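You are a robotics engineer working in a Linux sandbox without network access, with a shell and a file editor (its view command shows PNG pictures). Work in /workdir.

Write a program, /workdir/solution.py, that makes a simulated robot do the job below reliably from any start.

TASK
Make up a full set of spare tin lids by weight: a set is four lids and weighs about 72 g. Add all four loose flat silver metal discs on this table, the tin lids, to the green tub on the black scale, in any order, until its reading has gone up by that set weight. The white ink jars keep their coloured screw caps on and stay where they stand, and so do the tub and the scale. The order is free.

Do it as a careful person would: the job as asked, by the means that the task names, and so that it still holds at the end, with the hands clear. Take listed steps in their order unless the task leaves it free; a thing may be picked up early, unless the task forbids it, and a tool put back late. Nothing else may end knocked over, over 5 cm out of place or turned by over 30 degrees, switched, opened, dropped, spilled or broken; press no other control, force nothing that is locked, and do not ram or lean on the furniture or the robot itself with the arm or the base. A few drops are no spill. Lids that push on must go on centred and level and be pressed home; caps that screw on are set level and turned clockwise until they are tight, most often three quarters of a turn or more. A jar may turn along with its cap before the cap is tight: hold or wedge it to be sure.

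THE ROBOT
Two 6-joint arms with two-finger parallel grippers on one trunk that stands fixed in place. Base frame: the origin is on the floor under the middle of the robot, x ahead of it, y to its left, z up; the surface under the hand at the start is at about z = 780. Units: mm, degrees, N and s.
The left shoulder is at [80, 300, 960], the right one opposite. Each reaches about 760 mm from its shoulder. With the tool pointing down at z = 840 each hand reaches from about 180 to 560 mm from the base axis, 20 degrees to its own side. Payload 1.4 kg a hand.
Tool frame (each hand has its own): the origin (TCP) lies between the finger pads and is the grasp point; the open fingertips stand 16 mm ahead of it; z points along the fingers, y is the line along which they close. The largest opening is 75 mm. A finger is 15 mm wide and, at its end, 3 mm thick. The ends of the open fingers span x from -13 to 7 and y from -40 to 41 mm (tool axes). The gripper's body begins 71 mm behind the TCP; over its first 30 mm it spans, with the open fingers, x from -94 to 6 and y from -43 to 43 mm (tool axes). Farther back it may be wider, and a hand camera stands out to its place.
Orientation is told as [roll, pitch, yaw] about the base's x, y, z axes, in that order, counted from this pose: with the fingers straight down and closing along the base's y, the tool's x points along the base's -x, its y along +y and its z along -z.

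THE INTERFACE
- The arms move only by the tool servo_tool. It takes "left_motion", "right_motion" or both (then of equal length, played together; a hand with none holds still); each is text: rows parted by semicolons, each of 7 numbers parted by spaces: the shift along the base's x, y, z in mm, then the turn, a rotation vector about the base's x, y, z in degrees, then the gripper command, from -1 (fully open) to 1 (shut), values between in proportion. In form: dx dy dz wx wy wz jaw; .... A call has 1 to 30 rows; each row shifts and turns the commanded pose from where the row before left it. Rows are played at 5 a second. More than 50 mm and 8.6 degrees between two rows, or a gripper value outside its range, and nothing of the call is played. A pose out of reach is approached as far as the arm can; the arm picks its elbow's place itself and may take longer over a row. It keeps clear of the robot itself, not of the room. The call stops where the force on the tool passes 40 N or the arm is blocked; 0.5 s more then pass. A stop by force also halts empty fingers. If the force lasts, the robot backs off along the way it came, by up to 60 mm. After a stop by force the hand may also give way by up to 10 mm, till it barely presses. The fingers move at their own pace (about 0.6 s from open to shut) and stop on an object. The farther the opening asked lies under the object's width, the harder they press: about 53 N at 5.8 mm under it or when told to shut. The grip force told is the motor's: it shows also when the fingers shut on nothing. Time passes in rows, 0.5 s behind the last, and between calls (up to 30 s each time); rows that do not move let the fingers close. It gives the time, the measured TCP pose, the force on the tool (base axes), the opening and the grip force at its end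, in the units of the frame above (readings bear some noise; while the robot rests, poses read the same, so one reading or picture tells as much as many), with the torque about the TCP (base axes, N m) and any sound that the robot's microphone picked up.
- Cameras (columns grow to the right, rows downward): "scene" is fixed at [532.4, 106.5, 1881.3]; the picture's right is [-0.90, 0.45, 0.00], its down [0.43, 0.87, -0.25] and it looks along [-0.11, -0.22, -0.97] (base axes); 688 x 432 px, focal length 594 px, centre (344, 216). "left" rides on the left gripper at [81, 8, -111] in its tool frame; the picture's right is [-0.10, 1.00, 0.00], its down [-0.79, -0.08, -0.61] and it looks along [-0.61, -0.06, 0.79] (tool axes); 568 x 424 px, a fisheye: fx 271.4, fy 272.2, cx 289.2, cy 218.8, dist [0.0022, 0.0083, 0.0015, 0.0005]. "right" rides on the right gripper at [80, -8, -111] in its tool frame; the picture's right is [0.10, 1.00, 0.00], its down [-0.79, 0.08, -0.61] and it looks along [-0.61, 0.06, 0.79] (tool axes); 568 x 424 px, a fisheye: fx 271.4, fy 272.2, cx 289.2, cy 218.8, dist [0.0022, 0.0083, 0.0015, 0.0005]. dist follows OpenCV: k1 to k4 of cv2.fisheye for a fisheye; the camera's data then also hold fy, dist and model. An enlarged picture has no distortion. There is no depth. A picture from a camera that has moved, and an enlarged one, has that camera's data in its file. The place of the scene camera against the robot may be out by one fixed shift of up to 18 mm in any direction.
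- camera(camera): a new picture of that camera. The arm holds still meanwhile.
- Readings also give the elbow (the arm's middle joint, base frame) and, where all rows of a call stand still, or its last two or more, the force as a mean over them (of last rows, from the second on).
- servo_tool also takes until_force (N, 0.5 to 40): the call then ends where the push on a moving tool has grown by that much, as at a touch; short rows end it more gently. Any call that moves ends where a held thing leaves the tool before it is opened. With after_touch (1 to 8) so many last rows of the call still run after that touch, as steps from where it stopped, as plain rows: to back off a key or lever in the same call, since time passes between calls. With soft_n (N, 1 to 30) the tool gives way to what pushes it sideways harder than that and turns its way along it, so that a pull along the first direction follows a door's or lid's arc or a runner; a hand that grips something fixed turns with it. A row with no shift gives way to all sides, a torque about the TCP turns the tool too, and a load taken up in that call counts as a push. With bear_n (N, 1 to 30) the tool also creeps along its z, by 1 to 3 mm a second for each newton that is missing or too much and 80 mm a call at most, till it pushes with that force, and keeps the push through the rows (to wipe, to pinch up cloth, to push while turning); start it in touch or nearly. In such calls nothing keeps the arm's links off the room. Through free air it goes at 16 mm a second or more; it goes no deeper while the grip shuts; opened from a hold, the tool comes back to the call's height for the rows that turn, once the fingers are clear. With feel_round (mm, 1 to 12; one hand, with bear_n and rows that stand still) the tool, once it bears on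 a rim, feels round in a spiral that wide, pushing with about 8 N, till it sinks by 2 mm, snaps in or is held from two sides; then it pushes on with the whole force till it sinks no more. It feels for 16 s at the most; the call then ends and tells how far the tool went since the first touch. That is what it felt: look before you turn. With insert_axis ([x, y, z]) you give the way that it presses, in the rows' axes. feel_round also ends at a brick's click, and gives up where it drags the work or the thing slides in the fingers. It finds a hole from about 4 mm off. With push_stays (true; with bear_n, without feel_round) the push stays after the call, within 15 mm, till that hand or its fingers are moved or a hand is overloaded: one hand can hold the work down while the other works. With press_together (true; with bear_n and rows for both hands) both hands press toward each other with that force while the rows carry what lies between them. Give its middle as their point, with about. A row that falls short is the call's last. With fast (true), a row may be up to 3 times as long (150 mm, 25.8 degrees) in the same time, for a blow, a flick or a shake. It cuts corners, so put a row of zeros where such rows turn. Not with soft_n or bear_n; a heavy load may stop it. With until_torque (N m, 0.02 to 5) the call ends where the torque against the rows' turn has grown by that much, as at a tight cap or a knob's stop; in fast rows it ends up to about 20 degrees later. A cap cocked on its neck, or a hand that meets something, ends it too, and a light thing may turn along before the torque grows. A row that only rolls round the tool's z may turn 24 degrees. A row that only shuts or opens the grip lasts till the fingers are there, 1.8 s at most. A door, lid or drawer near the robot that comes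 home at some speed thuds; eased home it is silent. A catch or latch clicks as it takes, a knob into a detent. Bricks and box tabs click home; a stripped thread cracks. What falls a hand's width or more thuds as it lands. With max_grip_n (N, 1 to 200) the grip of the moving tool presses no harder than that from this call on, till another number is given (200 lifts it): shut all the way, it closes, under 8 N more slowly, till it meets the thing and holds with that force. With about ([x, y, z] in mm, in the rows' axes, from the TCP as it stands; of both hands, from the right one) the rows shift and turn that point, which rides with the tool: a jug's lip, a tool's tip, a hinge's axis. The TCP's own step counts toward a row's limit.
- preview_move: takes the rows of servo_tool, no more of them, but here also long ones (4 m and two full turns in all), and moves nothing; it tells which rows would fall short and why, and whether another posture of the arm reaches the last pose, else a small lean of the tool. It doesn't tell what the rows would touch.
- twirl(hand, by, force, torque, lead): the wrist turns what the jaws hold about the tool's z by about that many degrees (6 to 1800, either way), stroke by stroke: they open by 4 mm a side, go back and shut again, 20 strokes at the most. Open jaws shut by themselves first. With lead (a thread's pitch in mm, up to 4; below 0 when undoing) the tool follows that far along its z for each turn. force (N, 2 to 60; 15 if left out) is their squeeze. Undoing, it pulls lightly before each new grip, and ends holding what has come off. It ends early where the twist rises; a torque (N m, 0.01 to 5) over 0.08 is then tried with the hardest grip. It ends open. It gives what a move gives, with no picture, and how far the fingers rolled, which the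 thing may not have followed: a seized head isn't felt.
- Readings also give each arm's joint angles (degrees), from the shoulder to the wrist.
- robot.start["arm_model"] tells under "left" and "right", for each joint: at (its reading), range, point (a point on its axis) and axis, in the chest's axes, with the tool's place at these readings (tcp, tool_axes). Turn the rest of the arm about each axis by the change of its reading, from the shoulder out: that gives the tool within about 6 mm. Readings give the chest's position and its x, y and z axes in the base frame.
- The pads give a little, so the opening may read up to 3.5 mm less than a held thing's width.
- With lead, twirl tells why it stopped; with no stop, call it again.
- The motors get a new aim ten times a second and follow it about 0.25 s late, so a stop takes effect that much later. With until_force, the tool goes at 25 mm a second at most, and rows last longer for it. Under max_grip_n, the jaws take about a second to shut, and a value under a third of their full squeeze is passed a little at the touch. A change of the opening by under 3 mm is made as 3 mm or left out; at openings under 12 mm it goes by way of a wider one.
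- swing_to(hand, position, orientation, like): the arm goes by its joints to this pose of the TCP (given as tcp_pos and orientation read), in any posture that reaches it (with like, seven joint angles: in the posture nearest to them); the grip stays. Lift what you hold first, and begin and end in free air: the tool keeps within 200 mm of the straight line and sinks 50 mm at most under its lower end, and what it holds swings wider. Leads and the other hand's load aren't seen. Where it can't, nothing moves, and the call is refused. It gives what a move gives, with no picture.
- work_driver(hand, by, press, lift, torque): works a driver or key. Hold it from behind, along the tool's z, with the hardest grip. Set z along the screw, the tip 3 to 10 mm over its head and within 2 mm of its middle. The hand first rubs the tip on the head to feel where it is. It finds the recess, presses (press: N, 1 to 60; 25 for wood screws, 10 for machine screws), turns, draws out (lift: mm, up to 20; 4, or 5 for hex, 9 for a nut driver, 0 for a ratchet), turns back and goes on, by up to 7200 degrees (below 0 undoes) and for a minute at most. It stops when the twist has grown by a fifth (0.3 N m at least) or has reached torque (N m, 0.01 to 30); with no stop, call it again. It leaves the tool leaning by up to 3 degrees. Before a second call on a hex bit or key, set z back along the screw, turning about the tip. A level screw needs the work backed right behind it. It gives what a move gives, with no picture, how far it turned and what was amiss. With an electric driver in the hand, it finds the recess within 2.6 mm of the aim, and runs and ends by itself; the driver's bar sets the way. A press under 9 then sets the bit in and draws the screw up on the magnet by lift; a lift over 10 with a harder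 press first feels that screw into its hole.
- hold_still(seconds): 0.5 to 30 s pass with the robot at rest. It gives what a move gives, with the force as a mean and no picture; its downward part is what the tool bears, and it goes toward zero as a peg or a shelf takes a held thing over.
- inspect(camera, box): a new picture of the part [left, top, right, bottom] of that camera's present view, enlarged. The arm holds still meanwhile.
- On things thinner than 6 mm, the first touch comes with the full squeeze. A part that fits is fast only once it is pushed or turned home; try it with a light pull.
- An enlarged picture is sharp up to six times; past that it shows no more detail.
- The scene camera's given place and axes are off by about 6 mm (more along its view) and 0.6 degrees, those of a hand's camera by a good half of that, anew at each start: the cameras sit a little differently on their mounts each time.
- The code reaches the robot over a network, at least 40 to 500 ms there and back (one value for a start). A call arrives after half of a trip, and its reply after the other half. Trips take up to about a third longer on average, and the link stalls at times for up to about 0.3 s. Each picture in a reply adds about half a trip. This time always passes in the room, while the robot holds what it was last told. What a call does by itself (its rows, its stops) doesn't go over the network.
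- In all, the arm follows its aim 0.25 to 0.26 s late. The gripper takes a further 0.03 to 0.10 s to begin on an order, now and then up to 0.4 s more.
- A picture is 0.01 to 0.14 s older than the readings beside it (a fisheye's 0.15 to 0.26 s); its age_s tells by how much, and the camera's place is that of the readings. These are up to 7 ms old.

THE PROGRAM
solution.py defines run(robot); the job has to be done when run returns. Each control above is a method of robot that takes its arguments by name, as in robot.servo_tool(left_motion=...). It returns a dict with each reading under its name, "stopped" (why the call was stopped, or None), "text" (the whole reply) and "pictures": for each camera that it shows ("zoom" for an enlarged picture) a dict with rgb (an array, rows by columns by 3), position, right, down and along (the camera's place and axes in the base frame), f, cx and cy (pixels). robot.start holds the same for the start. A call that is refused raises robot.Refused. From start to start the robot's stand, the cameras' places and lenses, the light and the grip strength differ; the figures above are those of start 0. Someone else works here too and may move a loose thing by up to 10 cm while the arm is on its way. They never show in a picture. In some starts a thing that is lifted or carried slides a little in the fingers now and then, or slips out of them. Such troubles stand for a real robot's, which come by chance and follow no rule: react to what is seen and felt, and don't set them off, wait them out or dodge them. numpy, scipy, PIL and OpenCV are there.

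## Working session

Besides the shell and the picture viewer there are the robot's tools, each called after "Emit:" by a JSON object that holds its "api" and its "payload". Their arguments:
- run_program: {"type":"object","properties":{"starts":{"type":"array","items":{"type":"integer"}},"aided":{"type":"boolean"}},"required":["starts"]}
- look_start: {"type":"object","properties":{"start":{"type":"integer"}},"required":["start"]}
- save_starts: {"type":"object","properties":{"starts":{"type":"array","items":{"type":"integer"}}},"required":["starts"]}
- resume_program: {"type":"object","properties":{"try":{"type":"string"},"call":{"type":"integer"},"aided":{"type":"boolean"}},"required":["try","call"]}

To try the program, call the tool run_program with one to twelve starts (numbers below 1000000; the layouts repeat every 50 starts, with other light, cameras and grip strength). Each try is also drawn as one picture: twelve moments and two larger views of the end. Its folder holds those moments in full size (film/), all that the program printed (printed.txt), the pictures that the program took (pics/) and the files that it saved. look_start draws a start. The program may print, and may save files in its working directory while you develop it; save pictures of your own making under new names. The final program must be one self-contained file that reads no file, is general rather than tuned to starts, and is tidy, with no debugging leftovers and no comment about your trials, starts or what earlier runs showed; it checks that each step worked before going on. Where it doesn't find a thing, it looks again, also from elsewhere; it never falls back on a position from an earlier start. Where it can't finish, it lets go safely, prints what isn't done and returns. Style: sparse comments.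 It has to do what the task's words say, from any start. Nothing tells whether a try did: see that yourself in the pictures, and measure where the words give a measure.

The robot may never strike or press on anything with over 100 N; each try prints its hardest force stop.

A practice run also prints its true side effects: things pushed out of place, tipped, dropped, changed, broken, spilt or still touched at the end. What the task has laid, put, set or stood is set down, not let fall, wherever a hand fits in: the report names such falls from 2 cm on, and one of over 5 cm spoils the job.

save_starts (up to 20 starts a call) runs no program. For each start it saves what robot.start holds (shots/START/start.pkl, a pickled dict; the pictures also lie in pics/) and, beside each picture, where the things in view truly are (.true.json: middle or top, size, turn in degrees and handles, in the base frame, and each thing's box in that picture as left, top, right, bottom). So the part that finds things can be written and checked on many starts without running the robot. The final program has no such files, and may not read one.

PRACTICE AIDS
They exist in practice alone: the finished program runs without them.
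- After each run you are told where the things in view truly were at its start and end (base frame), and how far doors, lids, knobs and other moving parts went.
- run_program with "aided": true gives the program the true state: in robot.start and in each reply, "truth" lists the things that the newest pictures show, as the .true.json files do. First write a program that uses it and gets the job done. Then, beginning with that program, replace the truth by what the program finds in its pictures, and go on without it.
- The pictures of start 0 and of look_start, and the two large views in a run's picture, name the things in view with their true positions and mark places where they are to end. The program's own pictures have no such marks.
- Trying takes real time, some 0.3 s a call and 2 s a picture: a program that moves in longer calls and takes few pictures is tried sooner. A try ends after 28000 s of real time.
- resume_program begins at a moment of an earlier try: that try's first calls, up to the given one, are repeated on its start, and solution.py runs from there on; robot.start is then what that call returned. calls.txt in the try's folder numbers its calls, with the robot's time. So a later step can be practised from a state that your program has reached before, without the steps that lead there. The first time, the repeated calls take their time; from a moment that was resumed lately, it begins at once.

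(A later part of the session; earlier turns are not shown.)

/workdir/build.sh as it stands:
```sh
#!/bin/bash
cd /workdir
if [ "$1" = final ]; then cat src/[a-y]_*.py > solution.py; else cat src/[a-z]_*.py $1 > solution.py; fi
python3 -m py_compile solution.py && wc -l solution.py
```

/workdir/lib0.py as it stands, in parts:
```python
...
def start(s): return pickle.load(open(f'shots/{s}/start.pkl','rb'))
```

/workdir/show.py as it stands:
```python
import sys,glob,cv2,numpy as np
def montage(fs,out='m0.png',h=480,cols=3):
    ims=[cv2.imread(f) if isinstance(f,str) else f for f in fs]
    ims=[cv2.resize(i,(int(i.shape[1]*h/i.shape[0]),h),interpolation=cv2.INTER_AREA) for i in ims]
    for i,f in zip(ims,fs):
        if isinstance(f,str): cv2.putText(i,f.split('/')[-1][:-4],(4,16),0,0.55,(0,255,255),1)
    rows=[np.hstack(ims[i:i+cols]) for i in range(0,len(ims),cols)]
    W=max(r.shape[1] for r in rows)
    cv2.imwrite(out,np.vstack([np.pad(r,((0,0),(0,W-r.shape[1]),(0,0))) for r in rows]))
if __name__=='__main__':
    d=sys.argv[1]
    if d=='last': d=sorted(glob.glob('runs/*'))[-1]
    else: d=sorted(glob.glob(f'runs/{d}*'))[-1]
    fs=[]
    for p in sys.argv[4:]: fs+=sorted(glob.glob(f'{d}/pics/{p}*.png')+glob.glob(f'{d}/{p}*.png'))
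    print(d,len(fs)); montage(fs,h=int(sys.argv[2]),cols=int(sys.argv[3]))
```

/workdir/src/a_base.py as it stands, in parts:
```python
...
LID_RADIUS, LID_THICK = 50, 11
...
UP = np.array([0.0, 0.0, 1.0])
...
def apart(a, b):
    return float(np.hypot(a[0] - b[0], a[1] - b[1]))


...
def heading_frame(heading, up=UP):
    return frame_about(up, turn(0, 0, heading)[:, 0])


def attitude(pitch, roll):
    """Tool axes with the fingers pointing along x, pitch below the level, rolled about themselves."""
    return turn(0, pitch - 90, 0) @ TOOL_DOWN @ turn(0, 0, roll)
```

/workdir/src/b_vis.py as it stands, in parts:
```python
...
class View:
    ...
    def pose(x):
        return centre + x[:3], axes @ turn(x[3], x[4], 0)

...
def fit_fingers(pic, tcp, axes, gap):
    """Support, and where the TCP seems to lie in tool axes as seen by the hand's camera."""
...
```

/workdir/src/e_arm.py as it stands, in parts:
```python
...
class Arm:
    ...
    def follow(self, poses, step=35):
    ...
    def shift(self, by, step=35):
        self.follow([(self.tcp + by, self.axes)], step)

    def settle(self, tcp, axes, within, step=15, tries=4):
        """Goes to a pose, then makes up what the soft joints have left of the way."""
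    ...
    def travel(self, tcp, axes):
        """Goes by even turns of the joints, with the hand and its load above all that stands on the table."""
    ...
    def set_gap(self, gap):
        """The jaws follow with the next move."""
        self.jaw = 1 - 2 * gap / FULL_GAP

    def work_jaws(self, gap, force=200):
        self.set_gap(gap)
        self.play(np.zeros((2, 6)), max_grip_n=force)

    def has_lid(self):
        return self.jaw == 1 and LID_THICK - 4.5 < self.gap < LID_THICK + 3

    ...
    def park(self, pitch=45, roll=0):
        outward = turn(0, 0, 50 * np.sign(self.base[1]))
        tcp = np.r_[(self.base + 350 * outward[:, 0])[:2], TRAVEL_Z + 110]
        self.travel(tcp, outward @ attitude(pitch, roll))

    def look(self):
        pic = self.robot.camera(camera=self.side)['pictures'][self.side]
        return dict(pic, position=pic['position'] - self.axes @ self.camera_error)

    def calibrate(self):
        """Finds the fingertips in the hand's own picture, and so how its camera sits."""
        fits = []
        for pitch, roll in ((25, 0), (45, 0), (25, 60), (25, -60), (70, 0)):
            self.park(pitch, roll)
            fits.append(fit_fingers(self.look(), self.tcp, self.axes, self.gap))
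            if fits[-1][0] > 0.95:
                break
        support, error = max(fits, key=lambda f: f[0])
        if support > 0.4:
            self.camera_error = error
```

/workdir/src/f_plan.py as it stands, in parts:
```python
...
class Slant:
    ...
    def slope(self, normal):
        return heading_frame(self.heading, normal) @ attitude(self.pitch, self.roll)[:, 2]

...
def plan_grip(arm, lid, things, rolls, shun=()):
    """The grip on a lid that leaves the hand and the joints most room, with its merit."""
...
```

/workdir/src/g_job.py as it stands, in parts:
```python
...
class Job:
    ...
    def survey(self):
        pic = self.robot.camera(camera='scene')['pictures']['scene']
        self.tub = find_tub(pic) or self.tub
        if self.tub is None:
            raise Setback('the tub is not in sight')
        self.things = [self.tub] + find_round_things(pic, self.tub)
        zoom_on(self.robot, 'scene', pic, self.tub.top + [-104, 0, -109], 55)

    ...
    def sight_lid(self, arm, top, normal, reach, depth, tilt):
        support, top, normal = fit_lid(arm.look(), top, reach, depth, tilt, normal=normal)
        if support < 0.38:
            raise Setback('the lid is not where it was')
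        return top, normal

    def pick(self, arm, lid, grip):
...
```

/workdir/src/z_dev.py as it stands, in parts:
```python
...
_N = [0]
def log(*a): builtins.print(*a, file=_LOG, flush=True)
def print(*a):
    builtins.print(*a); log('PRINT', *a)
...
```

```bash
cd /workdir && sed -i '/global LIKE/d' src/d_scale.py && python3 - <<'EOF'
p='/workdir/src/e_arm.py'; s=open(p).read()
s=s.replace("LID_THICK - 4.5 < self.gap < LID_THICK + 3","LID_THICK - 5 < self.gap < LID_THICK + 7")
old=s[s.index("        fits = []\n        for pitch, roll"):]
new='''        fits = []
        for pitch, roll in ((25, 0), (25, 60), (25, -60), (50, 0)):
            self.park(pitch, roll)
            fits.append(fit_fingers(self.look(), self.tcp, self.axes, self.gap))
            if fits[-1][0] > 0.84:
                break
        best = max(support for support, _ in fits)
        if best > 0.5:
            self.camera_error = np.mean([error for support, error in fits if support > best - 0.06], 0)
'''
open(p,'w').write(s.replace(old,new))
EOF
cat > x1.py <<'EOF'

def _do(self):
    for arm in self.arms: arm.calibrate()
    self.survey()
    arm=self.arms[1]
    lid=min((t for t in self.things if t.kind=='lid'),key=lambda t:apart(t.top,[440,100]))
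    grip=plan_grip(arm,lid,self.things,(90,))[1]
    self.pick(arm,lid,grip)
    off=self.seen[0]-[440,100,897] if hasattr(self,'seen') else 0
    sl=Slant(-10,45,90,0,50)
    tcp,axes=sl.pose(np.array([440,240,780.])+off,UP,arm.held,0)
    arm.travel(tcp+170*UP,axes); arm.follow([(tcp+30*UP,axes)]); arm.follow([(tcp+6*UP,axes)],6)
    arm.work_jaws(17); arm.held=None; arm.shift(-30*sl.slope(UP),5); arm.shift(100*UP); arm.set_gap(75); arm.park()
    r=self.robot.camera(camera='scene')
    log('MARK', _N[0])
_sl=Job.sight_lid
def _sl2(self,*a):
    self.seen=_sl(self,*a); return self.seen
Job.sight_lid=_sl2
Job.do=_do
EOF
./build.sh x1.py
```

```text
940 solution.py
```

Emit:
{"api": "run_program", "payload": {"starts": [1], "aided": true}}

```text
start 1: the program ran to its end; ended at 60 s after 34 calls; force stops 0; side effects: none; picture: runs/016_start1/film.png
truly, at the start (base frame, mm): tin lid middle [440.0, 100.0, 892.0], turned -90.0 degrees; green tub middle [568.0, -100.0, 853.0], turned -90.0 degrees; tin lid middle [440.0, -300.0, 892.0], turned -90.0 degrees; tin lid middle [590.0, 50.0, 892.0], turned -90.0 degrees; tin lid middle [590.0, -300.0, 892.0], turned -90.0 degrees; lid middle [440.0, -300.0, 878.0], turned -90.0 degrees; blue ink jar middle [440.0, -300.0, 831.0], turned -90.0 degrees; lid middle [440.0, 100.0, 878.0], turned -90.0 degrees; red ink jar middle [440.0, 100.0, 831.0], turned -90.0 degrees; ink scale tare button middle [464.0, -155.0, 799.0], slid to -0.0 (shut 0.0, open 2.0); red ink pot middle [615.0, 285.0, 828.0], turned -10.0 degrees; black rag middle [634.0, 400.0, 789.0], its own corners [[565.0, 348.0, 780.0], [700.0, 342.0, 780.0], [706.0, 466.0, 780.0], [552.0, 464.0, 784.0]], 74% lying open; lid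 middle [590.0, -300.0, 878.0], turned -90.0 degrees; green ink jar middle [590.0, -300.0, 831.0], turned -90.0 degrees; lid middle [590.0, 50.0, 878.0], turned -90.0 degrees; yellow ink jar middle [590.0, 50.0, 831.0], turned -90.0 degrees
truly, at the end (base frame, mm): tin lid middle [450.0, 240.0, 785.0], turned -87.0 degrees; green tub middle [568.0, -100.0, 853.0], turned -90.0 degrees; tin lid middle [440.0, -300.0, 892.0], turned -90.0 degrees; tin lid middle [590.0, 50.0, 892.0], turned -90.0 degrees; tin lid middle [590.0, -300.0, 892.0], turned -90.0 degrees; lid middle [440.0, -300.0, 878.0], turned -90.0 degrees; blue ink jar middle [440.0, -300.0, 831.0], turned -90.0 degrees
truly, parts that move: ink scale tare button slides from 0 (shut) to 2 (open) mm: -0 at the start, -0 to -0 on the way, -0 at the end
```

```bash
cd /workdir && d=$(ls -d runs/* | tail -1); grep fit_fingers $d/log.txt; tail -22 $d/log.txt | cut -c1-130; tail -2 $d/calls.txt
```

```text
    fit_fingers -> (0.80, [ 6.8  0.4 -7.1])
    fit_fingers -> (0.91, [ 6.1 -0.2 -6.8])
    fit_fingers -> (0.87, [-1.6 -6.3  2. ])
  [22] t35.8 left [394.8 113.  931.9] gap 10.2 F [ 0.  -0.5 -2.2] q [ 48.   4. 150. -35. 123. -78.] 
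        T tin lid (440.0, 101.0, 915.0) 20
  [23] t37.1 left [395.1 112.6 990.3] gap 10.2 F [-0.2 -0.4 -2.4] q [ 48.  -8. 143. -17. 123. -78.] 
        T tin lid (440.0, 101.0, 973.0) 21
  [24] camera left pic 9
  [25] t40.4 left [ 420.4  243.7 1025.9] gap 10.1 F [-0.6 -0.8 -1.9] q [ 19. -16. 124.  27.  96. -83.] 
        T tin lid (456.0, 236.0, 992.0) 42
  [26] t42.1 left [422.2 244.1 897.6] gap 10.1 F [ 0.2 -1.   2.7] q [ 18.  -4. 147.  -8.  96. -84.] 
        T tin lid (460.0, 237.0, 864.0) 41
  [27] t44.2 left [418.8 246.6 859.4] gap 10.1 F [-0.9  0.   1.2] q [ 18.   3. 150. -18.  96. -84.] 
        T tin lid (456.0, 239.0, 825.0) 43
  [28] t45.3 left [418.8 246.5 859.4] gap 17.1 F [-1.6 -0.5  1.8] q [ 18.   3. 150. -18.  96. -84.] 
        T tin lid (457.0, 238.0, 818.0) 44
  [29] t47.6 left [402.1 249.3 880.8] gap 17.1 F [ 3.4 -0.5 -1.6] q [ 18.  -6. 153. -12.  96. -84.] 
        T tin lid (450.0, 240.0, 785.0) 0
  [30] t49.1 left [397.9 250.6 973.7] gap 17.1 F [ 1.3  0.8 -1.6] q [ 18. -20. 138.  18.  96. -84.] 
  [31] t50.3 left [398.  250.8 991. ] gap 74.6 F [-0.8  0.9 -2.6] q [ 18. -21. 134.  22.  96. -84.] 
  [32] t57.0 left [ 331.5  512.4 1039.5] gap 74.6 F [-4.6 -2.  -4.4] q [-35. -15. 113.  36.  92. -18.] 
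  [33] t59.6 left [ 285.5  565.7 1057.6] gap 74.6 F [-0.5 -1.7 -2.2] q [-49. -13. 108.  40.  91.   0.] 
  [34] camera scene pic 10
MARK 34
cpu 1.568062027
33 59.6 s servo_tool
34 59.8 s camera
```

```bash
cd /workdir && cat > mkres.py <<'EOF'
import sys,lib0
s=lib0.start(int(sys.argv[1]))
print("\n_MODEL=",repr({k:s[k] for k in ('arm_model','chest position','chest axes')}))
print('''_run2=run
def run(robot):
    robot.start.update(_MODEL); _run2(robot)
''')
EOF
python3 mkres.py 1 > res1.py
cat > x2.py <<'EOF'

def _do(self):
    arm=self.arms[1]; arm.camera_error=np.array([-1.6,-6.3,2.0])
    top=np.array([450,240,791.]); n=UP
    def pose(top,n,back,h,pitch=90):
        F=heading_frame(-10,n); A=F@attitude(pitch,0)
        tip=top+F[:,0]*back+n*(h-11)
        return tip-A@[6.5,0,16],A
    p,A=pose(top,n,33,150); arm.travel(p,A)
    top,n=self.sight_lid(arm,top,n,45,35,7)
    p,A=pose(top,n,40,30); arm.follow([(p,A)])
    top,n=self.sight_lid(arm,top,n,10,10,3)
    p,A=pose(top,n,40,14); arm.settle(p,A,1.5)
    p,A=pose(top,n,40,2); arm.settle(p,A,1.5,6)
    arm.look()
    p,A=pose(top,n,28,2); arm.follow([(p,A)],3)
    arm.look()
    arm.work_jaws(0,15); arm.look()
    arm.shift(40*UP,8); arm.look()
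    arm.work_jaws(0,50); arm.shift(20*UP,8); arm.look()
Job.do=_do
EOF
./build.sh "x2.py res1.py"
```

```text
947 solution.py
```

Emit:
{"api": "resume_program", "payload": {"try": "016_start1", "call": 33, "aided": true}}

```text
start 1: the program crashed; ended at 60 s after 0 calls; force stops 0; side effects: none; picture: runs/017_start1/film.png
truly, at the start (base frame, mm): tin lid middle [440.0, 100.0, 892.0], turned -90.0 degrees; green tub middle [568.0, -100.0, 853.0], turned -90.0 degrees; tin lid middle [440.0, -300.0, 892.0], turned -90.0 degrees; tin lid middle [590.0, 50.0, 892.0], turned -90.0 degrees; tin lid middle [590.0, -300.0, 892.0], turned -90.0 degrees; lid middle [440.0, -300.0, 878.0], turned -90.0 degrees; blue ink jar middle [440.0, -300.0, 831.0], turned -90.0 degrees; lid middle [440.0, 100.0, 878.0], turned -90.0 degrees; red ink jar middle [440.0, 100.0, 831.0], turned -90.0 degrees; ink scale tare button middle [464.0, -155.0, 799.0], slid to -0.0 (shut 0.0, open 2.0); red ink pot middle [615.0, 285.0, 828.0], turned -10.0 degrees; black rag middle [634.0, 400.0, 789.0], its own corners [[565.0, 348.0, 780.0], [700.0, 342.0, 780.0], [706.0, 466.0, 780.0], [552.0, 464.0, 784.0]], 74% lying open; lid middle [590.0, -300.0, 878.0], turned -90.0 degrees; green ink jar middle [590.0, -300.0, 831.0], turned -90.0 degrees; lid middle [590.0, 50.0, 878.0], turned -90.0 degrees; yellow ink jar middle [590.0, 50.0, 831.0], turned -90.0 degrees
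truly, at the end (base frame, mm): tin lid middle [450.0, 240.0, 785.0], turned -87.0 degrees; green tub middle [568.0, -100.0, 853.0], turned -90.0 degrees; tin lid middle [440.0, -300.0, 892.0], turned -90.0 degrees; tin lid middle [590.0, 50.0, 892.0], turned -90.0 degrees; tin lid middle [590.0, -300.0, 892.0], turned -90.0 degrees; blue ink jar middle [440.0, -300.0, 831.0], turned -90.0 degrees; lid middle [590.0, -300.0, 878.0], turned -90.0 degrees
truly, parts that move: ink scale tare button slides from 0 (shut) to 2 (open) mm: -0 at the start, -0 to -0 on the way, -0 at the end
Traceback (most recent call last):
  File "solution.py", line 946, in run
    robot.start.update(_MODEL); _run2(robot)
                                ~~~~~^^^^^^^
  File "solution.py", line 918, in run
    try: _run(Spy(robot)); log('cpu', _time.process_time() - t0)
         ~~~~^^^^^^^^^^^^
  File "solution.py", line 855, in run
    Job(robot).do()
    ~~~~~~~~~~~~~^^
  File "solution.py", line 929, in _do
    p,A=pose(top,n,33,150); arm.travel(p,A)
                            ~~~~~~~~~~^^^^^
  File "solution.py", line 577, in travel
    raise Setback(f'a place is out of the {self.side} arm\'s reach')
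<run_path>.Setback: a place is out of the left arm's reach
```

```bash
cd /workdir && d=$(ls -d runs/* | tail -1); cat $d/log.txt | cut -c1-130; python3 show.py last 380 4 '*left'
```

```text
Traceback (most recent call last):
  File "solution.py", line 918, in run
    try: _run(Spy(robot)); log('cpu', _time.process_time() - t0)
         ~~~~^^^^^^^^^^^^
  File "solution.py", line 855, in run
    Job(robot).do()
    ~~~~~~~~~~~~~^^
  File "solution.py", line 929, in _do
    p,A=pose(top,n,33,150); arm.travel(p,A)
                            ~~~~~~~~~~^^^^^
  File "solution.py", line 577, in travel
    raise Setback(f'a place is out of the {self.side} arm\'s reach')
<run_path>.Setback: a place is out of the left arm's reach

runs/017_start1 0Traceback (most recent call last):
  File "/workdir/show.py", line 16, in <module>
    print(d,len(fs)); montage(fs,h=int(sys.argv[2]),cols=int(sys.argv[3]))
                      ~~~~~~~^^^^^^^^^^^^^^^^^^^^^^^^^^^^^^^^^^^^^^^^^^^^^
  File "/workdir/show.py", line 8, in montage
    W=max(r.shape[1] for r in rows)
ValueError: max() iterable argument is empty
```

View /workdir/m0.png

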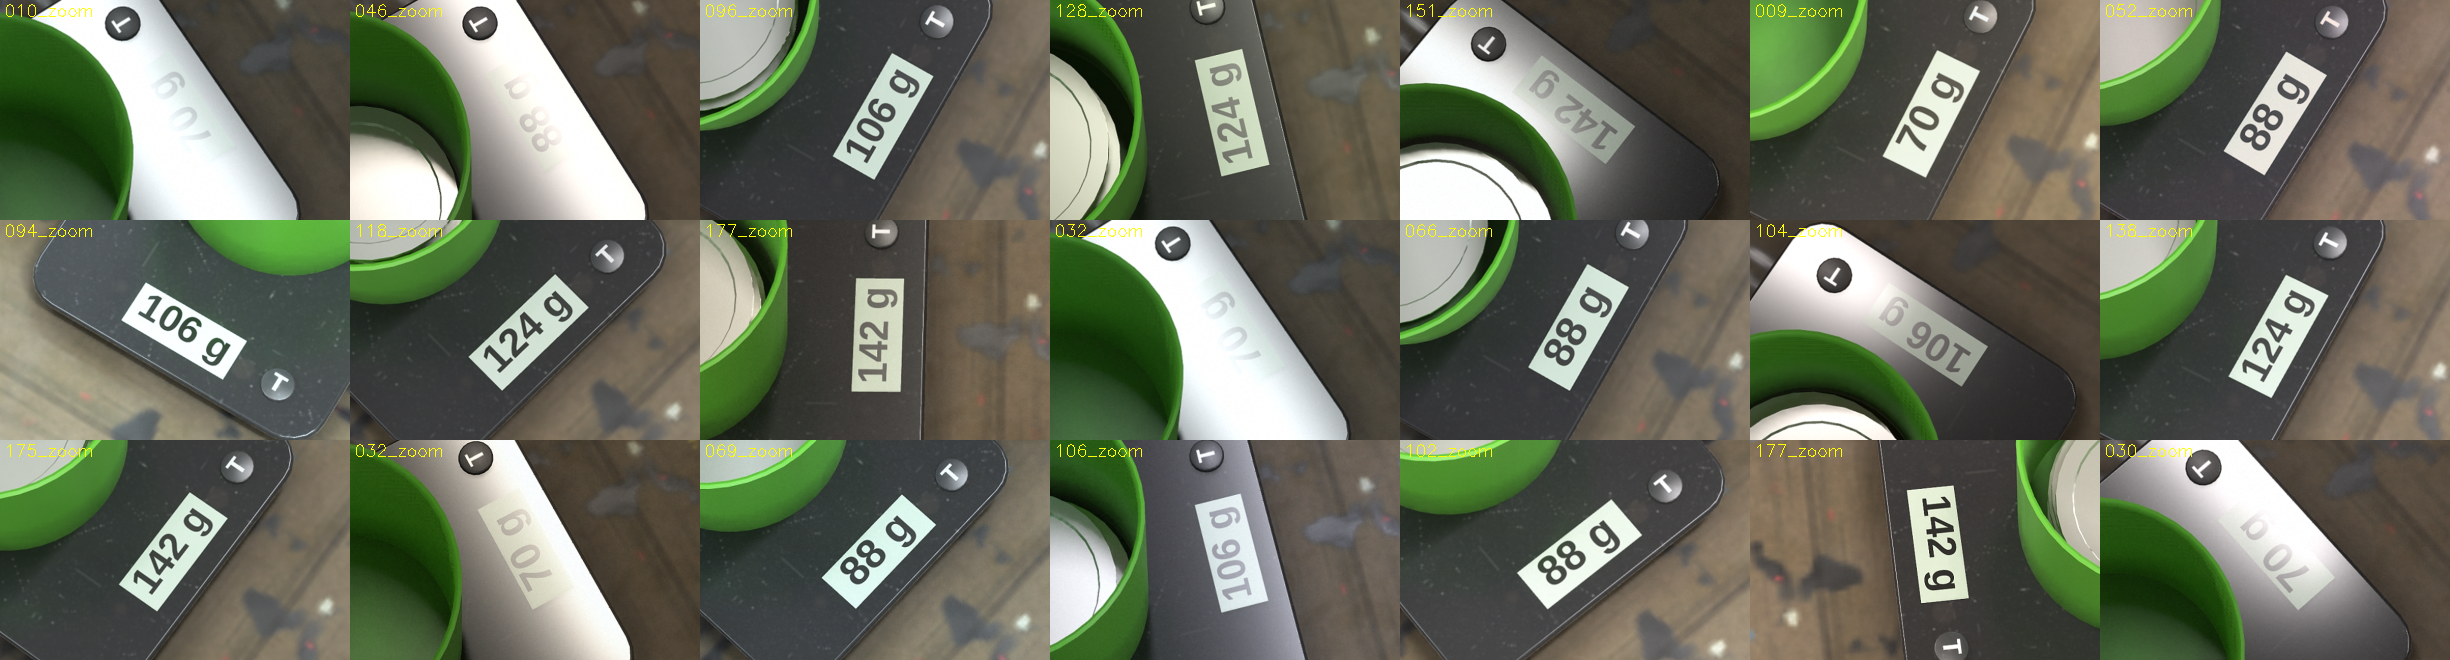

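```bash
cd /workdir && sed -i 's/p,A=pose(top,n,33,150)/p,A=pose(top,n,33,150,70)/' x2.py && ./build.sh "x2.py res1.py"
```

```text
947 solution.py
```

Emit:
{"api": "resume_program", "payload": {"try": "016_start1", "call": 33, "aided": true}}

```text
start 1: the program crashed; ended at 72 s after 9 calls; force stops 0; side effects: red pot is still touched; picture: runs/018_start1/film.png
truly, at the start (base frame, mm): tin lid middle [440.0, 100.0, 892.0], turned -90.0 degrees; green tub middle [568.0, -100.0, 853.0], turned -90.0 degrees; tin lid middle [440.0, -300.0, 892.0], turned -90.0 degrees; tin lid middle [590.0, 50.0, 892.0], turned -90.0 degrees; tin lid middle [590.0, -300.0, 892.0], turned -90.0 degrees; lid middle [440.0, -300.0, 878.0], turned -90.0 degrees; blue ink jar middle [440.0, -300.0, 831.0], turned -90.0 degrees; lid middle [440.0, 100.0, 878.0], turned -90.0 degrees; red ink jar middle [440.0, 100.0, 831.0], turned -90.0 degrees; ink scale tare button middle [464.0, -155.0, 799.0], slid to -0.0 (shut 0.0, open 2.0); red ink pot middle [615.0, 285.0, 828.0], turned -10.0 degrees; black rag middle [634.0, 400.0, 789.0], its own corners [[565.0, 348.0, 780.0], [700.0, 342.0, 780.0], [706.0, 466.0, 780.0], [552.0, 464.0, 784.0]], 74% lying open; lid middle [590.0, -300.0, 878.0], turned -90.0 degrees; green ink jar middle [590.0, -300.0, 831.0], turned -90.0 degrees; lid middle [590.0, 50.0, 878.0], turned -90.0 degrees; yellow ink jar middle [590.0, 50.0, 831.0], turned -90.0 degrees
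truly, at the end (base frame, mm): tin lid middle [450.0, 240.0, 785.0], turned -87.0 degrees; green tub middle [568.0, -100.0, 853.0], turned -90.0 degrees; tin lid middle [440.0, -300.0, 892.0], turned -90.0 degrees; tin lid middle [590.0, 50.0, 892.0], turned -90.0 degrees; tin lid middle [590.0, -300.0, 892.0], turned -90.0 degrees; red ink pot middle [624.0, 286.0, 828.0], turned -10.0 degrees; red ink jar middle [440.0, 100.0, 831.0], turned -90.0 degrees; lid middle [440.0, 100.0, 878.0], turned -90.0 degrees; yellow ink jar middle [590.0, 50.0, 831.0], turned -90.0 degrees; black rag middle [634.0, 400.0, 789.0], its own corners [[565.0, 348.0, 780.0], [700.0, 342.0, 780.0], [706.0, 466.0, 780.0], [552.0, 464.0, 784.0]], 74% lying open; lid middle [590.0, 50.0, 878.0], turned -90.0 degrees; green ink pot middle [725.0, 300.0, 828.0], turned -50.0 degrees; stained mixing pot middle [835.0, 200.0, 823.0], turned 70.0 degrees; ink scale middle [550.0, -100.0, 789.0], turned -90.0 degrees; large thinner bottle middle [827.0, 334.0, 896.0], turned 4.0 degrees; blue ink jar middle [440.0, -300.0, 831.0], turned -90.0 degrees
truly, parts that move: ink scale tare button slides from 0 (shut) to 2 (open) mm: -0 at the start, -0 to -0 on the way, -0 at the end
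Traceback (most recent call last):
  File "solution.py", line 946, in run
    robot.start.update(_MODEL); _run2(robot)
                                ~~~~~^^^^^^^
  File "solution.py", line 918, in run
    try: _run(Spy(robot)); log('cpu', _time.process_time() - t0)
         ~~~~^^^^^^^^^^^^
  File "solution.py", line 855, in run
    Job(robot).do()
    ~~~~~~~~~~~~~^^
  File "solution.py", line 933, in _do
    p,A=pose(top,n,40,14); arm.settle(p,A,1.5)
                           ~~~~~~~~~~^^^^^^^^^
  File "solution.py", line 894, in _s
    try: _settle(self, tcp, axes, *a, **k)
         ~~~~~~~^^^^^^^^^^^^^^^^^^^^^^^^^^
  File "solution.py", line 565, in settle
    raise Setback(f'the {self.side} hand did not get to its place')
<run_path>.Setback: the left hand did not get to its place
```

```bash
cd /workdir && d=$(ls -d runs/* | tail -1); cat $d/log.txt | cut -c1-130; python3 show.py last 300 4 '*left'
```

```text
  [1] t63.1 left [482.1 235.5 962.7] gap 74.6 F [-1.8  0.9 -1.3] q [ 9. 26. 77. 57. 90. -1.] 
        T tin lid (450.0, 240.0, 785.0) 0
        T green tub (568.0, -100.0, 853.0) 0
        T tin lid (440.0, -300.0, 892.0) 0
        T tin lid (590.0, 50.0, 892.0) 0
        T tin lid (590.0, -300.0, 892.0) 0
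        T red ink jar (440.0, 100.0, 831.0) 0
        T yellow ink jar (590.0, 50.0, 831.0) 0
        T blue ink jar (440.0, -300.0, 831.0) 0
  [2] camera left pic 1
    fit_lid -> (0.56, [445.8 246.5 798.3], n[ 1.8 -0.9])
  [3] t65.5 left [492.1 237.4 831.3] gap 74.6 F [-6.9  1.4 -0.1] q [ 8. 56. 56. 70. 90. -2.] 
  [4] camera left pic 2
    fit_lid -> (0.61, [449.5 244.4 797. ], n[2.5 0. ])
  [5] t67.3 left [497.2 237.3 829.2] gap 74.6 F [-6.3  0.7  4.7] q [ 8. 58. 54. 71. 90. -1.] 
  [6] t68.5 left [505.9 237.8 824.8] gap 74.6 F [-0.1 -1.3  7.2] q [ 9. 58. 54. 68. 91. -1.] 
  [7] t69.6 left [507.1 238.1 821. ] gap 74.5 F [ 3.6 -0.6 10.2] q [ 9. 56. 59. 63. 92. -1.] 
  [8] t70.7 left [508.6 237.6 816.9] gap 74.6 F [ 3.7 -0.3 11.4] q [ 9. 53. 64. 58. 93. -1.] 
  [9] t71.8 left [503.9 236.7 812. ] gap 74.6 F [ 3.8 -0.5 11.5] q [10. 51. 69. 54. 93. -1.] 
    settled [ 7.8  0.4 -1.9] [ 2.4 -8.8 -0.4]
Traceback (most recent call last):
  File "solution.py", line 918, in run
    try: _run(Spy(robot)); log('cpu', _time.process_time() - t0)
         ~~~~^^^^^^^^^^^^
  File "solution.py", line 855, in run
    Job(robot).do()
    ~~~~~~~~~~~~~^^
  File "solution.py", line 933, in _do
    p,A=pose(top,n,40,14); arm.settle(p,A,1.5)
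                           ~~~~~~~~~~^^^^^^^^^
  File "solution.py", line 894, in _s
    try: _settle(self, tcp, axes, *a, **k)
         ~~~~~~~^^^^^^^^^^^^^^^^^^^^^^^^^^
  File "solution.py", line 565, in settle
    raise Setback(f'the {self.side} hand did not get to its place')
<run_path>.Setback: the left hand did not get to its place

runs/018_start1 2
```

```bash
cd /workdir && ls && cat build.sh && wc -l src/*.py && cat src/a_base.py src/b_vis.py
```

```text
__pycache__
build.sh
core.py
dev.py
exp.py
exp0.py
fingD.pkl
lib0.py
m0.png
m1.png
mkres.py
pics
res1.py
runs
shots
show.py
solution.py
src
start0
summ.py
t1.py
t10.py
t11.py
t12.py
t2.py
t3.py
t4.py
t5.py
t6.py
t7.py
t8.py
t9.py
vis.py
x1.py
x2.py
#!/bin/bash
cd /workdir
if [ "$1" = final ]; then cat src/[a-y]_*.py > solution.py; else cat src/[a-z]_*.py $1 > solution.py; fi
python3 -m py_compile solution.py && wc -l solution.py
   78 src/a_base.py
  214 src/b_vis.py
   88 src/c_survey.py
   69 src/d_scale.py
  173 src/e_arm.py
  102 src/f_plan.py
  131 src/g_job.py
   65 src/z_dev.py
  920 total
"""Takes the four tin lids off the ink jars and lays them into the green tub on the scale.

A lid is wider than the jaws open, so it is pinched by its faces where it overhangs, lowered
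into the tub on a slant till its edge is on the bottom, and let go there.
Units are mm, degrees, N and g. Places are in the base frame unless named otherwise.
"""
from dataclasses import dataclass
from itertools import product

import cv2
import numpy as np
from scipy.spatial.transform import Rotation

SET_LIDS, SET_WEIGHT = 4, 72
LID_RADIUS, LID_THICK = 50, 11
CAP_RADIUS, JAR_RADIUS, JAR_HEIGHT = 37, 44, 106
TUB_RADIUS, TUB_FLOOR_RADIUS, TUB_HEIGHT, TUB_DEPTH = 69, 58, 110, 106.5
SCALE_HEIGHT = 18
DISPLAY_SIZE = np.array([24, 62])
TABLE_Z = 780
CAP_Z = TABLE_Z + JAR_HEIGHT
RIM_Z = TABLE_Z + SCALE_HEIGHT + TUB_HEIGHT
TRAVEL_Z = RIM_Z + 35
FULL_GAP, GRIP_GAP, RELEASE_GAP = 75, 28, 17
STAND_OFF, LOOK_HEIGHT = 28, 85
USUAL_HOLD = np.array([1.0, 0.0, 56.0])
FINGERTIP = np.array([1.0, 0.0, 16.0])
UP = np.array([0.0, 0.0, 1.0])
TOOL_DOWN = np.diag([-1.0, 1.0, -1.0])

# The digits 0 to 9 as pen strokes on a grid, each point given as column and row.
DIGIT_STROKES = ('20 40 51 63 66 58 49 29 18 06 03 11 20', '02 30 39, 09 69', '02 11 20 40 51 62 63 54 17 08 09 69',
                 '02 11 20 40 61 62 53 44 24, 44 65 68 49 29 18 07', '59 50 40 06 07 77', '60 10 04 23 43 65 67 58 49 29 07',
                 '61 40 20 11 03 06 18 29 49 58 67 65 54 24 05', '00 60 61 44 36 29',
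                 '24 03 01 20 40 61 63 44 24 05 08 29 49 68 65 44', '08 29 49 58 66 63 51 40 20 11 02 04 15 45 64')


class Setback(Exception):
    """A step did not work out: look again and plan anew."""


# ---------------------------------------------------------------- geometry

def unit(v):
    v = np.asarray(v, float)
    return v / np.linalg.norm(v, axis=-1, keepdims=True)


def turn(x, y, z):
    return cv2.Rodrigues(np.radians([x, y, z], dtype=float))[0]


def turn_between(old, new):
    return np.degrees(Rotation.from_matrix(new @ old.T).as_rotvec())


def apart(a, b):
    return float(np.hypot(a[0] - b[0], a[1] - b[1]))


def bearing(v):
    return float(np.degrees(np.arctan2(v[1], v[0])))


def frame_about(normal, toward):
    """Columns x, y, z with z along normal and x as near to toward as it can be."""
    z = unit(normal)
    y = unit(np.cross(z, toward))
    return np.c_[np.cross(y, z), y, z]


def heading_frame(heading, up=UP):
    return frame_about(up, turn(0, 0, heading)[:, 0])


def attitude(pitch, roll):
    """Tool axes with the fingers pointing along x, pitch below the level, rolled about themselves."""
    return turn(0, pitch - 90, 0) @ TOOL_DOWN @ turn(0, 0, roll)


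# ---------------------------------------------------------------- outlines in pictures

def to_pixels(pic, points):
    d = np.asarray(points, float) - pic['position']
    x, y, z = d @ pic['right'], d @ pic['down'], d @ pic['along']
    if pic.get('model') == 'fisheye':
        r = np.hypot(x, y) + 1e-9
        t = np.arctan2(r, z)
        s = t * np.polyval([*pic['dist'][::-1], 1], t * t) / r
    else:
        s = 1 / np.maximum(z, 1e-3)
    return np.stack([pic['cx'] + pic['f'] * x * s - 0.5,
                     pic['cy'] + pic.get('fy', pic['f']) * y * s - 0.5], -1)


def sample(image, uv):
    uv = np.asarray(uv, np.float32)
    return cv2.remap(image, uv[..., 0], uv[..., 1], cv2.INTER_LINEAR, borderMode=cv2.BORDER_REPLICATE)


def edge_maps(rgb, bins, faint=4):
    """For each of so many directions, how clearly an edge runs across it (0 to 1)."""
    gx = cv2.Sobel(rgb, cv2.CV_32F, 1, 0) / 8
    gy = cv2.Sobel(rgb, cv2.CV_32F, 0, 1) / 8
    whole = (gx * gx + gy * gy).mean(2)
    maps = []
    for a in np.arange(bins) * np.pi / bins:
        part = ((gx * float(np.cos(a)) + gy * float(np.sin(a))) ** 2).mean(2)
        maps.append(np.sqrt(part) / (np.sqrt(part) + faint) * (part / (whole + 1e-3)) ** 3)
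    return maps


class View:
    """A picture redrawn as if its camera looked straight at a point, at so many pixels a mm."""

    def __init__(self, pic, target, half, scale):
        self.eye = pic['position']
        self.range = np.linalg.norm(target - self.eye)
        self.axes = frame_about(target - self.eye, pic['right'])
        self.f = self.range * scale
        self.mid = int(half * scale)
        self.scale = scale
        k = (np.arange(2 * self.mid + 1) - self.mid) / self.f
        rays = np.stack([*np.meshgrid(k, k), np.ones((len(k), len(k)))], -1) @ self.axes.T
        source = pic['rgb'].astype(np.float32)
        shrink = pic['f'] / self.f
        if shrink > 1.2:
            source = cv2.GaussianBlur(source, (0, 0), 0.45 * shrink)
        self.rgb = cv2.GaussianBlur(sample(source, to_pixels(pic, self.eye + rays)), (0, 0), 0.8)

    def pixels(self, points):
        d = (points - self.eye) @ self.axes
        return self.mid + self.f * d[..., :2] / d[..., 2:]

    def outline(self, shape, centre, axes):
        points = centre + shape[:, :3] @ axes.T
        uv = self.pixels(points)
        t = unit(self.pixels(points + shape[:, 3:6] @ axes.T) - uv)
        return uv, np.c_[-t[:, 1], t[:, 0]]

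    def nearest_edges(self, uv, normal, reach):
        """Offset (pixels) along each normal to the best edge near by, and that edge's strength."""
        steps = np.arange(-np.ceil(reach) - 2, np.ceil(reach) + 2.01, 0.5)
        line = uv[:, None] + steps[:, None] * normal[:, None]
        side = np.c_[normal[:, 1], -normal[:, 0]][:, None]
        profile = sum(sample(self.rgb, line + k * side) for k in (-3, -1.5, 0, 1.5, 3)) / 5
        slope = np.sqrt(((profile[:, 2:] - profile[:, :-2]) ** 2).mean(2))
        a, b, c, at = slope[:, :-2], slope[:, 1:-1], slope[:, 2:], steps[2:-2]
        worth = ((b >= a) & (b > c)) * b / (b + 2) * np.exp(-(at / reach) ** 2)
        i, k = np.arange(len(uv)), worth.argmax(1)
        a, b, c = a[i, k], b[i, k], c[i, k]
        offset = at[k] + 0.25 * np.clip((a - c) / np.minimum(a - 2 * b + c, -1e-6), -1, 1)
        return offset, (worth[i, k] > 0) * b / (b + 1.2)


def arc(radius, height, count, span=180, middle=0):
    """Points and tangents on a circle about z; angle 0 is the side that faces the camera."""
    a = np.radians(middle + span * ((np.arange(count) + 0.5) * 2 / count - 1))
    return np.c_[radius * np.cos(a), radius * np.sin(a), np.full(count, height), -np.sin(a), np.cos(a), 0 * a]


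def spread(half, step):
    return np.linspace(-half, half, 2 * int(np.ceil(half / step)) + 1)


def search_outline(view, shape, centre, axes, reach, depth, tilt, keep):
    """The best few poses of a shape on a grid of shifts, depths and tilts."""
    bins, n = 12, int(reach * view.scale)
    pad = view.mid
    maps = [np.pad(m, pad) for m in edge_maps(view.rgb, bins, 1.5)]
    found = []
    for farther in spread(depth, 0.025 * view.range):
        at = centre + farther * unit(centre - view.eye)
        for lean in product(spread(tilt, 3.5), repeat=2):
            turned = axes @ turn(*lean, 0)
            uv, normal = view.outline(shape, at, turned)
            which = np.round(np.arctan2(normal[:, 1], normal[:, 0]) / np.pi * bins).astype(int) % bins
            corner = np.clip(np.round(uv).astype(int) + pad - n, 0, len(maps[0]) - 2 * n - 1)
            total = sum(maps[b][v:v + 2 * n + 1, u:u + 2 * n + 1] for b, (u, v) in zip(which, corner))
            for _ in range(2):
                v, u = np.unravel_index(total.argmax(), total.shape)
                swing = turn(*np.degrees(view.axes @ [n - v, u - n, 0] / view.f))
                found.append((total[v, u], view.eye + swing @ (at - view.eye), swing @ turned, uv + [u, v]))
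                total[max(0, v - 5):v + 6, max(0, u - 5):u + 6] = 0
    best = []
    for item in sorted(found, key=lambda f: -f[0]):
        if len(best) < keep and all(np.abs(item[3] - b[3]).max() > 2.5 for b in best):
            best.append(item)
    return [item[1:3] for item in best]


def snap_outline(view, shape, centre, axes, tilt_sd, hidden=None, reaches=(3, 2, 1.3, 1, 1)):
    """Draws a shape onto the edges near it. Gives its support (0 to 1), place and axes."""
    x = np.zeros(5)
    prior = np.diag([1e-3] * 3 + [(tilt_sd + 0.01) ** -2] * 2)

    def pose(x):
        return centre + x[:3], axes @ turn(x[3], x[4], 0)

    for reach in reaches:
        uv, normal = view.outline(shape, *pose(x))
        offset, strength = view.nearest_edges(uv, normal, reach * view.scale)
        offset /= view.scale
        seen = ~hidden(view, uv) if hidden else np.ones(len(uv), bool)
        slopes = np.stack([((view.outline(shape, *pose(x + 0.1 * e))[0] - uv) * normal).sum(1)
                           for e in np.eye(5)], 1) / (0.1 * view.scale)
        step = np.zeros(5)
        for _ in range(4):
            miss = offset - slopes @ step
            w = 4 * seen * strength / (1 + (miss / (0.3 * reach)) ** 2) ** 2
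            step = np.linalg.solve(slopes.T * w @ slopes + prior + 0.01 * np.eye(5),
                                   slopes.T * w @ offset - prior @ x)
        x += step
    agree = strength * np.exp(-((offset - slopes @ step) / (0.6 * reaches[-1])) ** 2)
    return (agree[seen].sum() / max(seen.sum(), 0.6 * len(seen)), *pose(x))


def lid_outline(elevation, count):
    """The edges of a lid that show from this elevation, about the middle of its top."""
    parts = [arc(LID_RADIUS, 0, count), arc(LID_RADIUS - 8, 0, count // 3, 100, 180)]
    if elevation < 65:
        parts.append(arc(LID_RADIUS, -3, count // 3, 65))
    if elevation < 40:
        parts.append(arc(LID_RADIUS - 6, -LID_THICK, count // 4, 50))
    return np.vstack(parts)


def evenness(view, centre, axes):
    """The share of a lid's face whose shade runs on smoothly from that of its middle."""
    inner = np.vstack([arc(r, 0, 24)[:, :3] for r in (12, 24, 35)])
    points = np.vstack([inner, arc(LID_RADIUS - 3.5, 0, 72)[:, :3]])
    rgb = sample(view.rgb, view.pixels(centre + points @ axes.T)[None])[0]
    terms = points + UP
    miss = rgb - terms @ np.linalg.lstsq(terms[:len(inner)], rgb[:len(inner)], rcond=None)[0]
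    return float(np.mean(np.exp(-(np.abs(miss).max(1) / (5 + 0.08 * rgb.mean())) ** 2)))


def fit_lid(pic, guess, reach, depth, tilt, hidden=None, normal=UP):
    """Support, middle of the top and normal of the lid that lies near a guess."""
    def facing(centre, normal):
        axes = frame_about(normal, pic['position'] - centre)
        return axes, np.degrees(np.arcsin(unit(pic['position'] - centre) @ axes[:, 2]))

    best = (0, guess, normal)
    for scale, bounds in ((0.8, (reach, depth, tilt, 8)), (1.5, (7, 10, 2, 6))):
        rough = View(pic, best[1], 62 + bounds[0], scale)
        axes, elevation = facing(*best[1:])
        for centre, turned in search_outline(rough, lid_outline(elevation, 48), best[1], axes, *bounds):
            turned, elevation = facing(centre, turned[:, 2])
            view = View(pic, centre, 66, 2.5)
            support, centre, turned = snap_outline(view, lid_outline(elevation, 72), centre, turned, 3, hidden,
                                                   np.array([2.4, 1.6, 1.2, 1, 1]) if scale < 1 else (1.3, 1, 1))
            support *= 0.4 + 0.6 * evenness(view, centre, turned)
            if support > best[0]:
                best = (support, centre, turned[:, 2])
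    return best


def finger_outline(gap):
    """Edges of both fingertips as the hand's camera sees them, in tool axes."""
    z = np.linspace(14, -22, 25)
    outer = np.c_[0 * z + 6.5, np.interp(z, [-24, -14, -9, 14], [12.8, 8.55, 7.0, 2.9]), z]
    z = np.linspace(13, -10, 12)
    inner = np.c_[-4 - 0.85 * (16 - z), np.interp(z, [-12, 3], [0.3, -0.3]), z]
    tip = np.c_[np.full(6, 6.5), np.linspace(1.2, 2.0, 6), np.full(6, 15.7)]
    one = np.vstack([np.c_[e, unit(np.gradient(e, axis=0))] for e in (outer, inner, tip)])
    one[:, 1] += gap / 2
    return np.vstack([one, one * [1, -1, 1, 1, -1, 1]])


def fit_fingers(pic, tcp, axes, gap):
    """Support, and where the TCP seems to lie in tool axes as seen by the hand's camera."""
    shape = finger_outline(gap)
    starts = search_outline(View(pic, tcp, 75, 1.5), shape, tcp, axes, 10, 9, 0, 5)
    view = View(pic, tcp, 75, 3)
    fits = [snap_outline(view, shape, centre, axes, 0, reaches=(1.5, 1, 0.7, 0.7)) for centre, _ in starts]
    support, centre, _ = max(fits, key=lambda f: f[0])
    return support, (centre - tcp) @ axes


def fit_tub(pic, guess, reach, depth, tilt, hidden=None, normal=UP):
    """Support, middle of the rim and axis of the tub that stands near a guess."""
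    rgb = pic['rgb'].astype(np.float32)
    green = np.clip((rgb[..., 1] - np.maximum(rgb[..., 0], rgb[..., 2])) / (rgb[..., 1] + 15), 0, 0.3)
    pic = dict(pic, rgb=np.dstack([green * 300, rgb[..., 1] * np.minimum(green * 8, 1), rgb[..., 0] * np.minimum(green * 8, 1)]))
    axes = frame_about(normal, pic['position'] - guess)
    rough = View(pic, guess, 85 + reach, 0.6)
    shape = arc(TUB_RADIUS, 0, 90)
    fits = [snap_outline(View(pic, centre, 88, 1.6), shape, centre, turned, tilt, hidden, (4, 3, 2, 2))
            for centre, turned in search_outline(rough, shape[::2], guess, axes, reach, depth, tilt, 4)]
    support, centre, turned = max(fits, key=lambda f: f[0])
    return support, centre, turned[:, 2]
```

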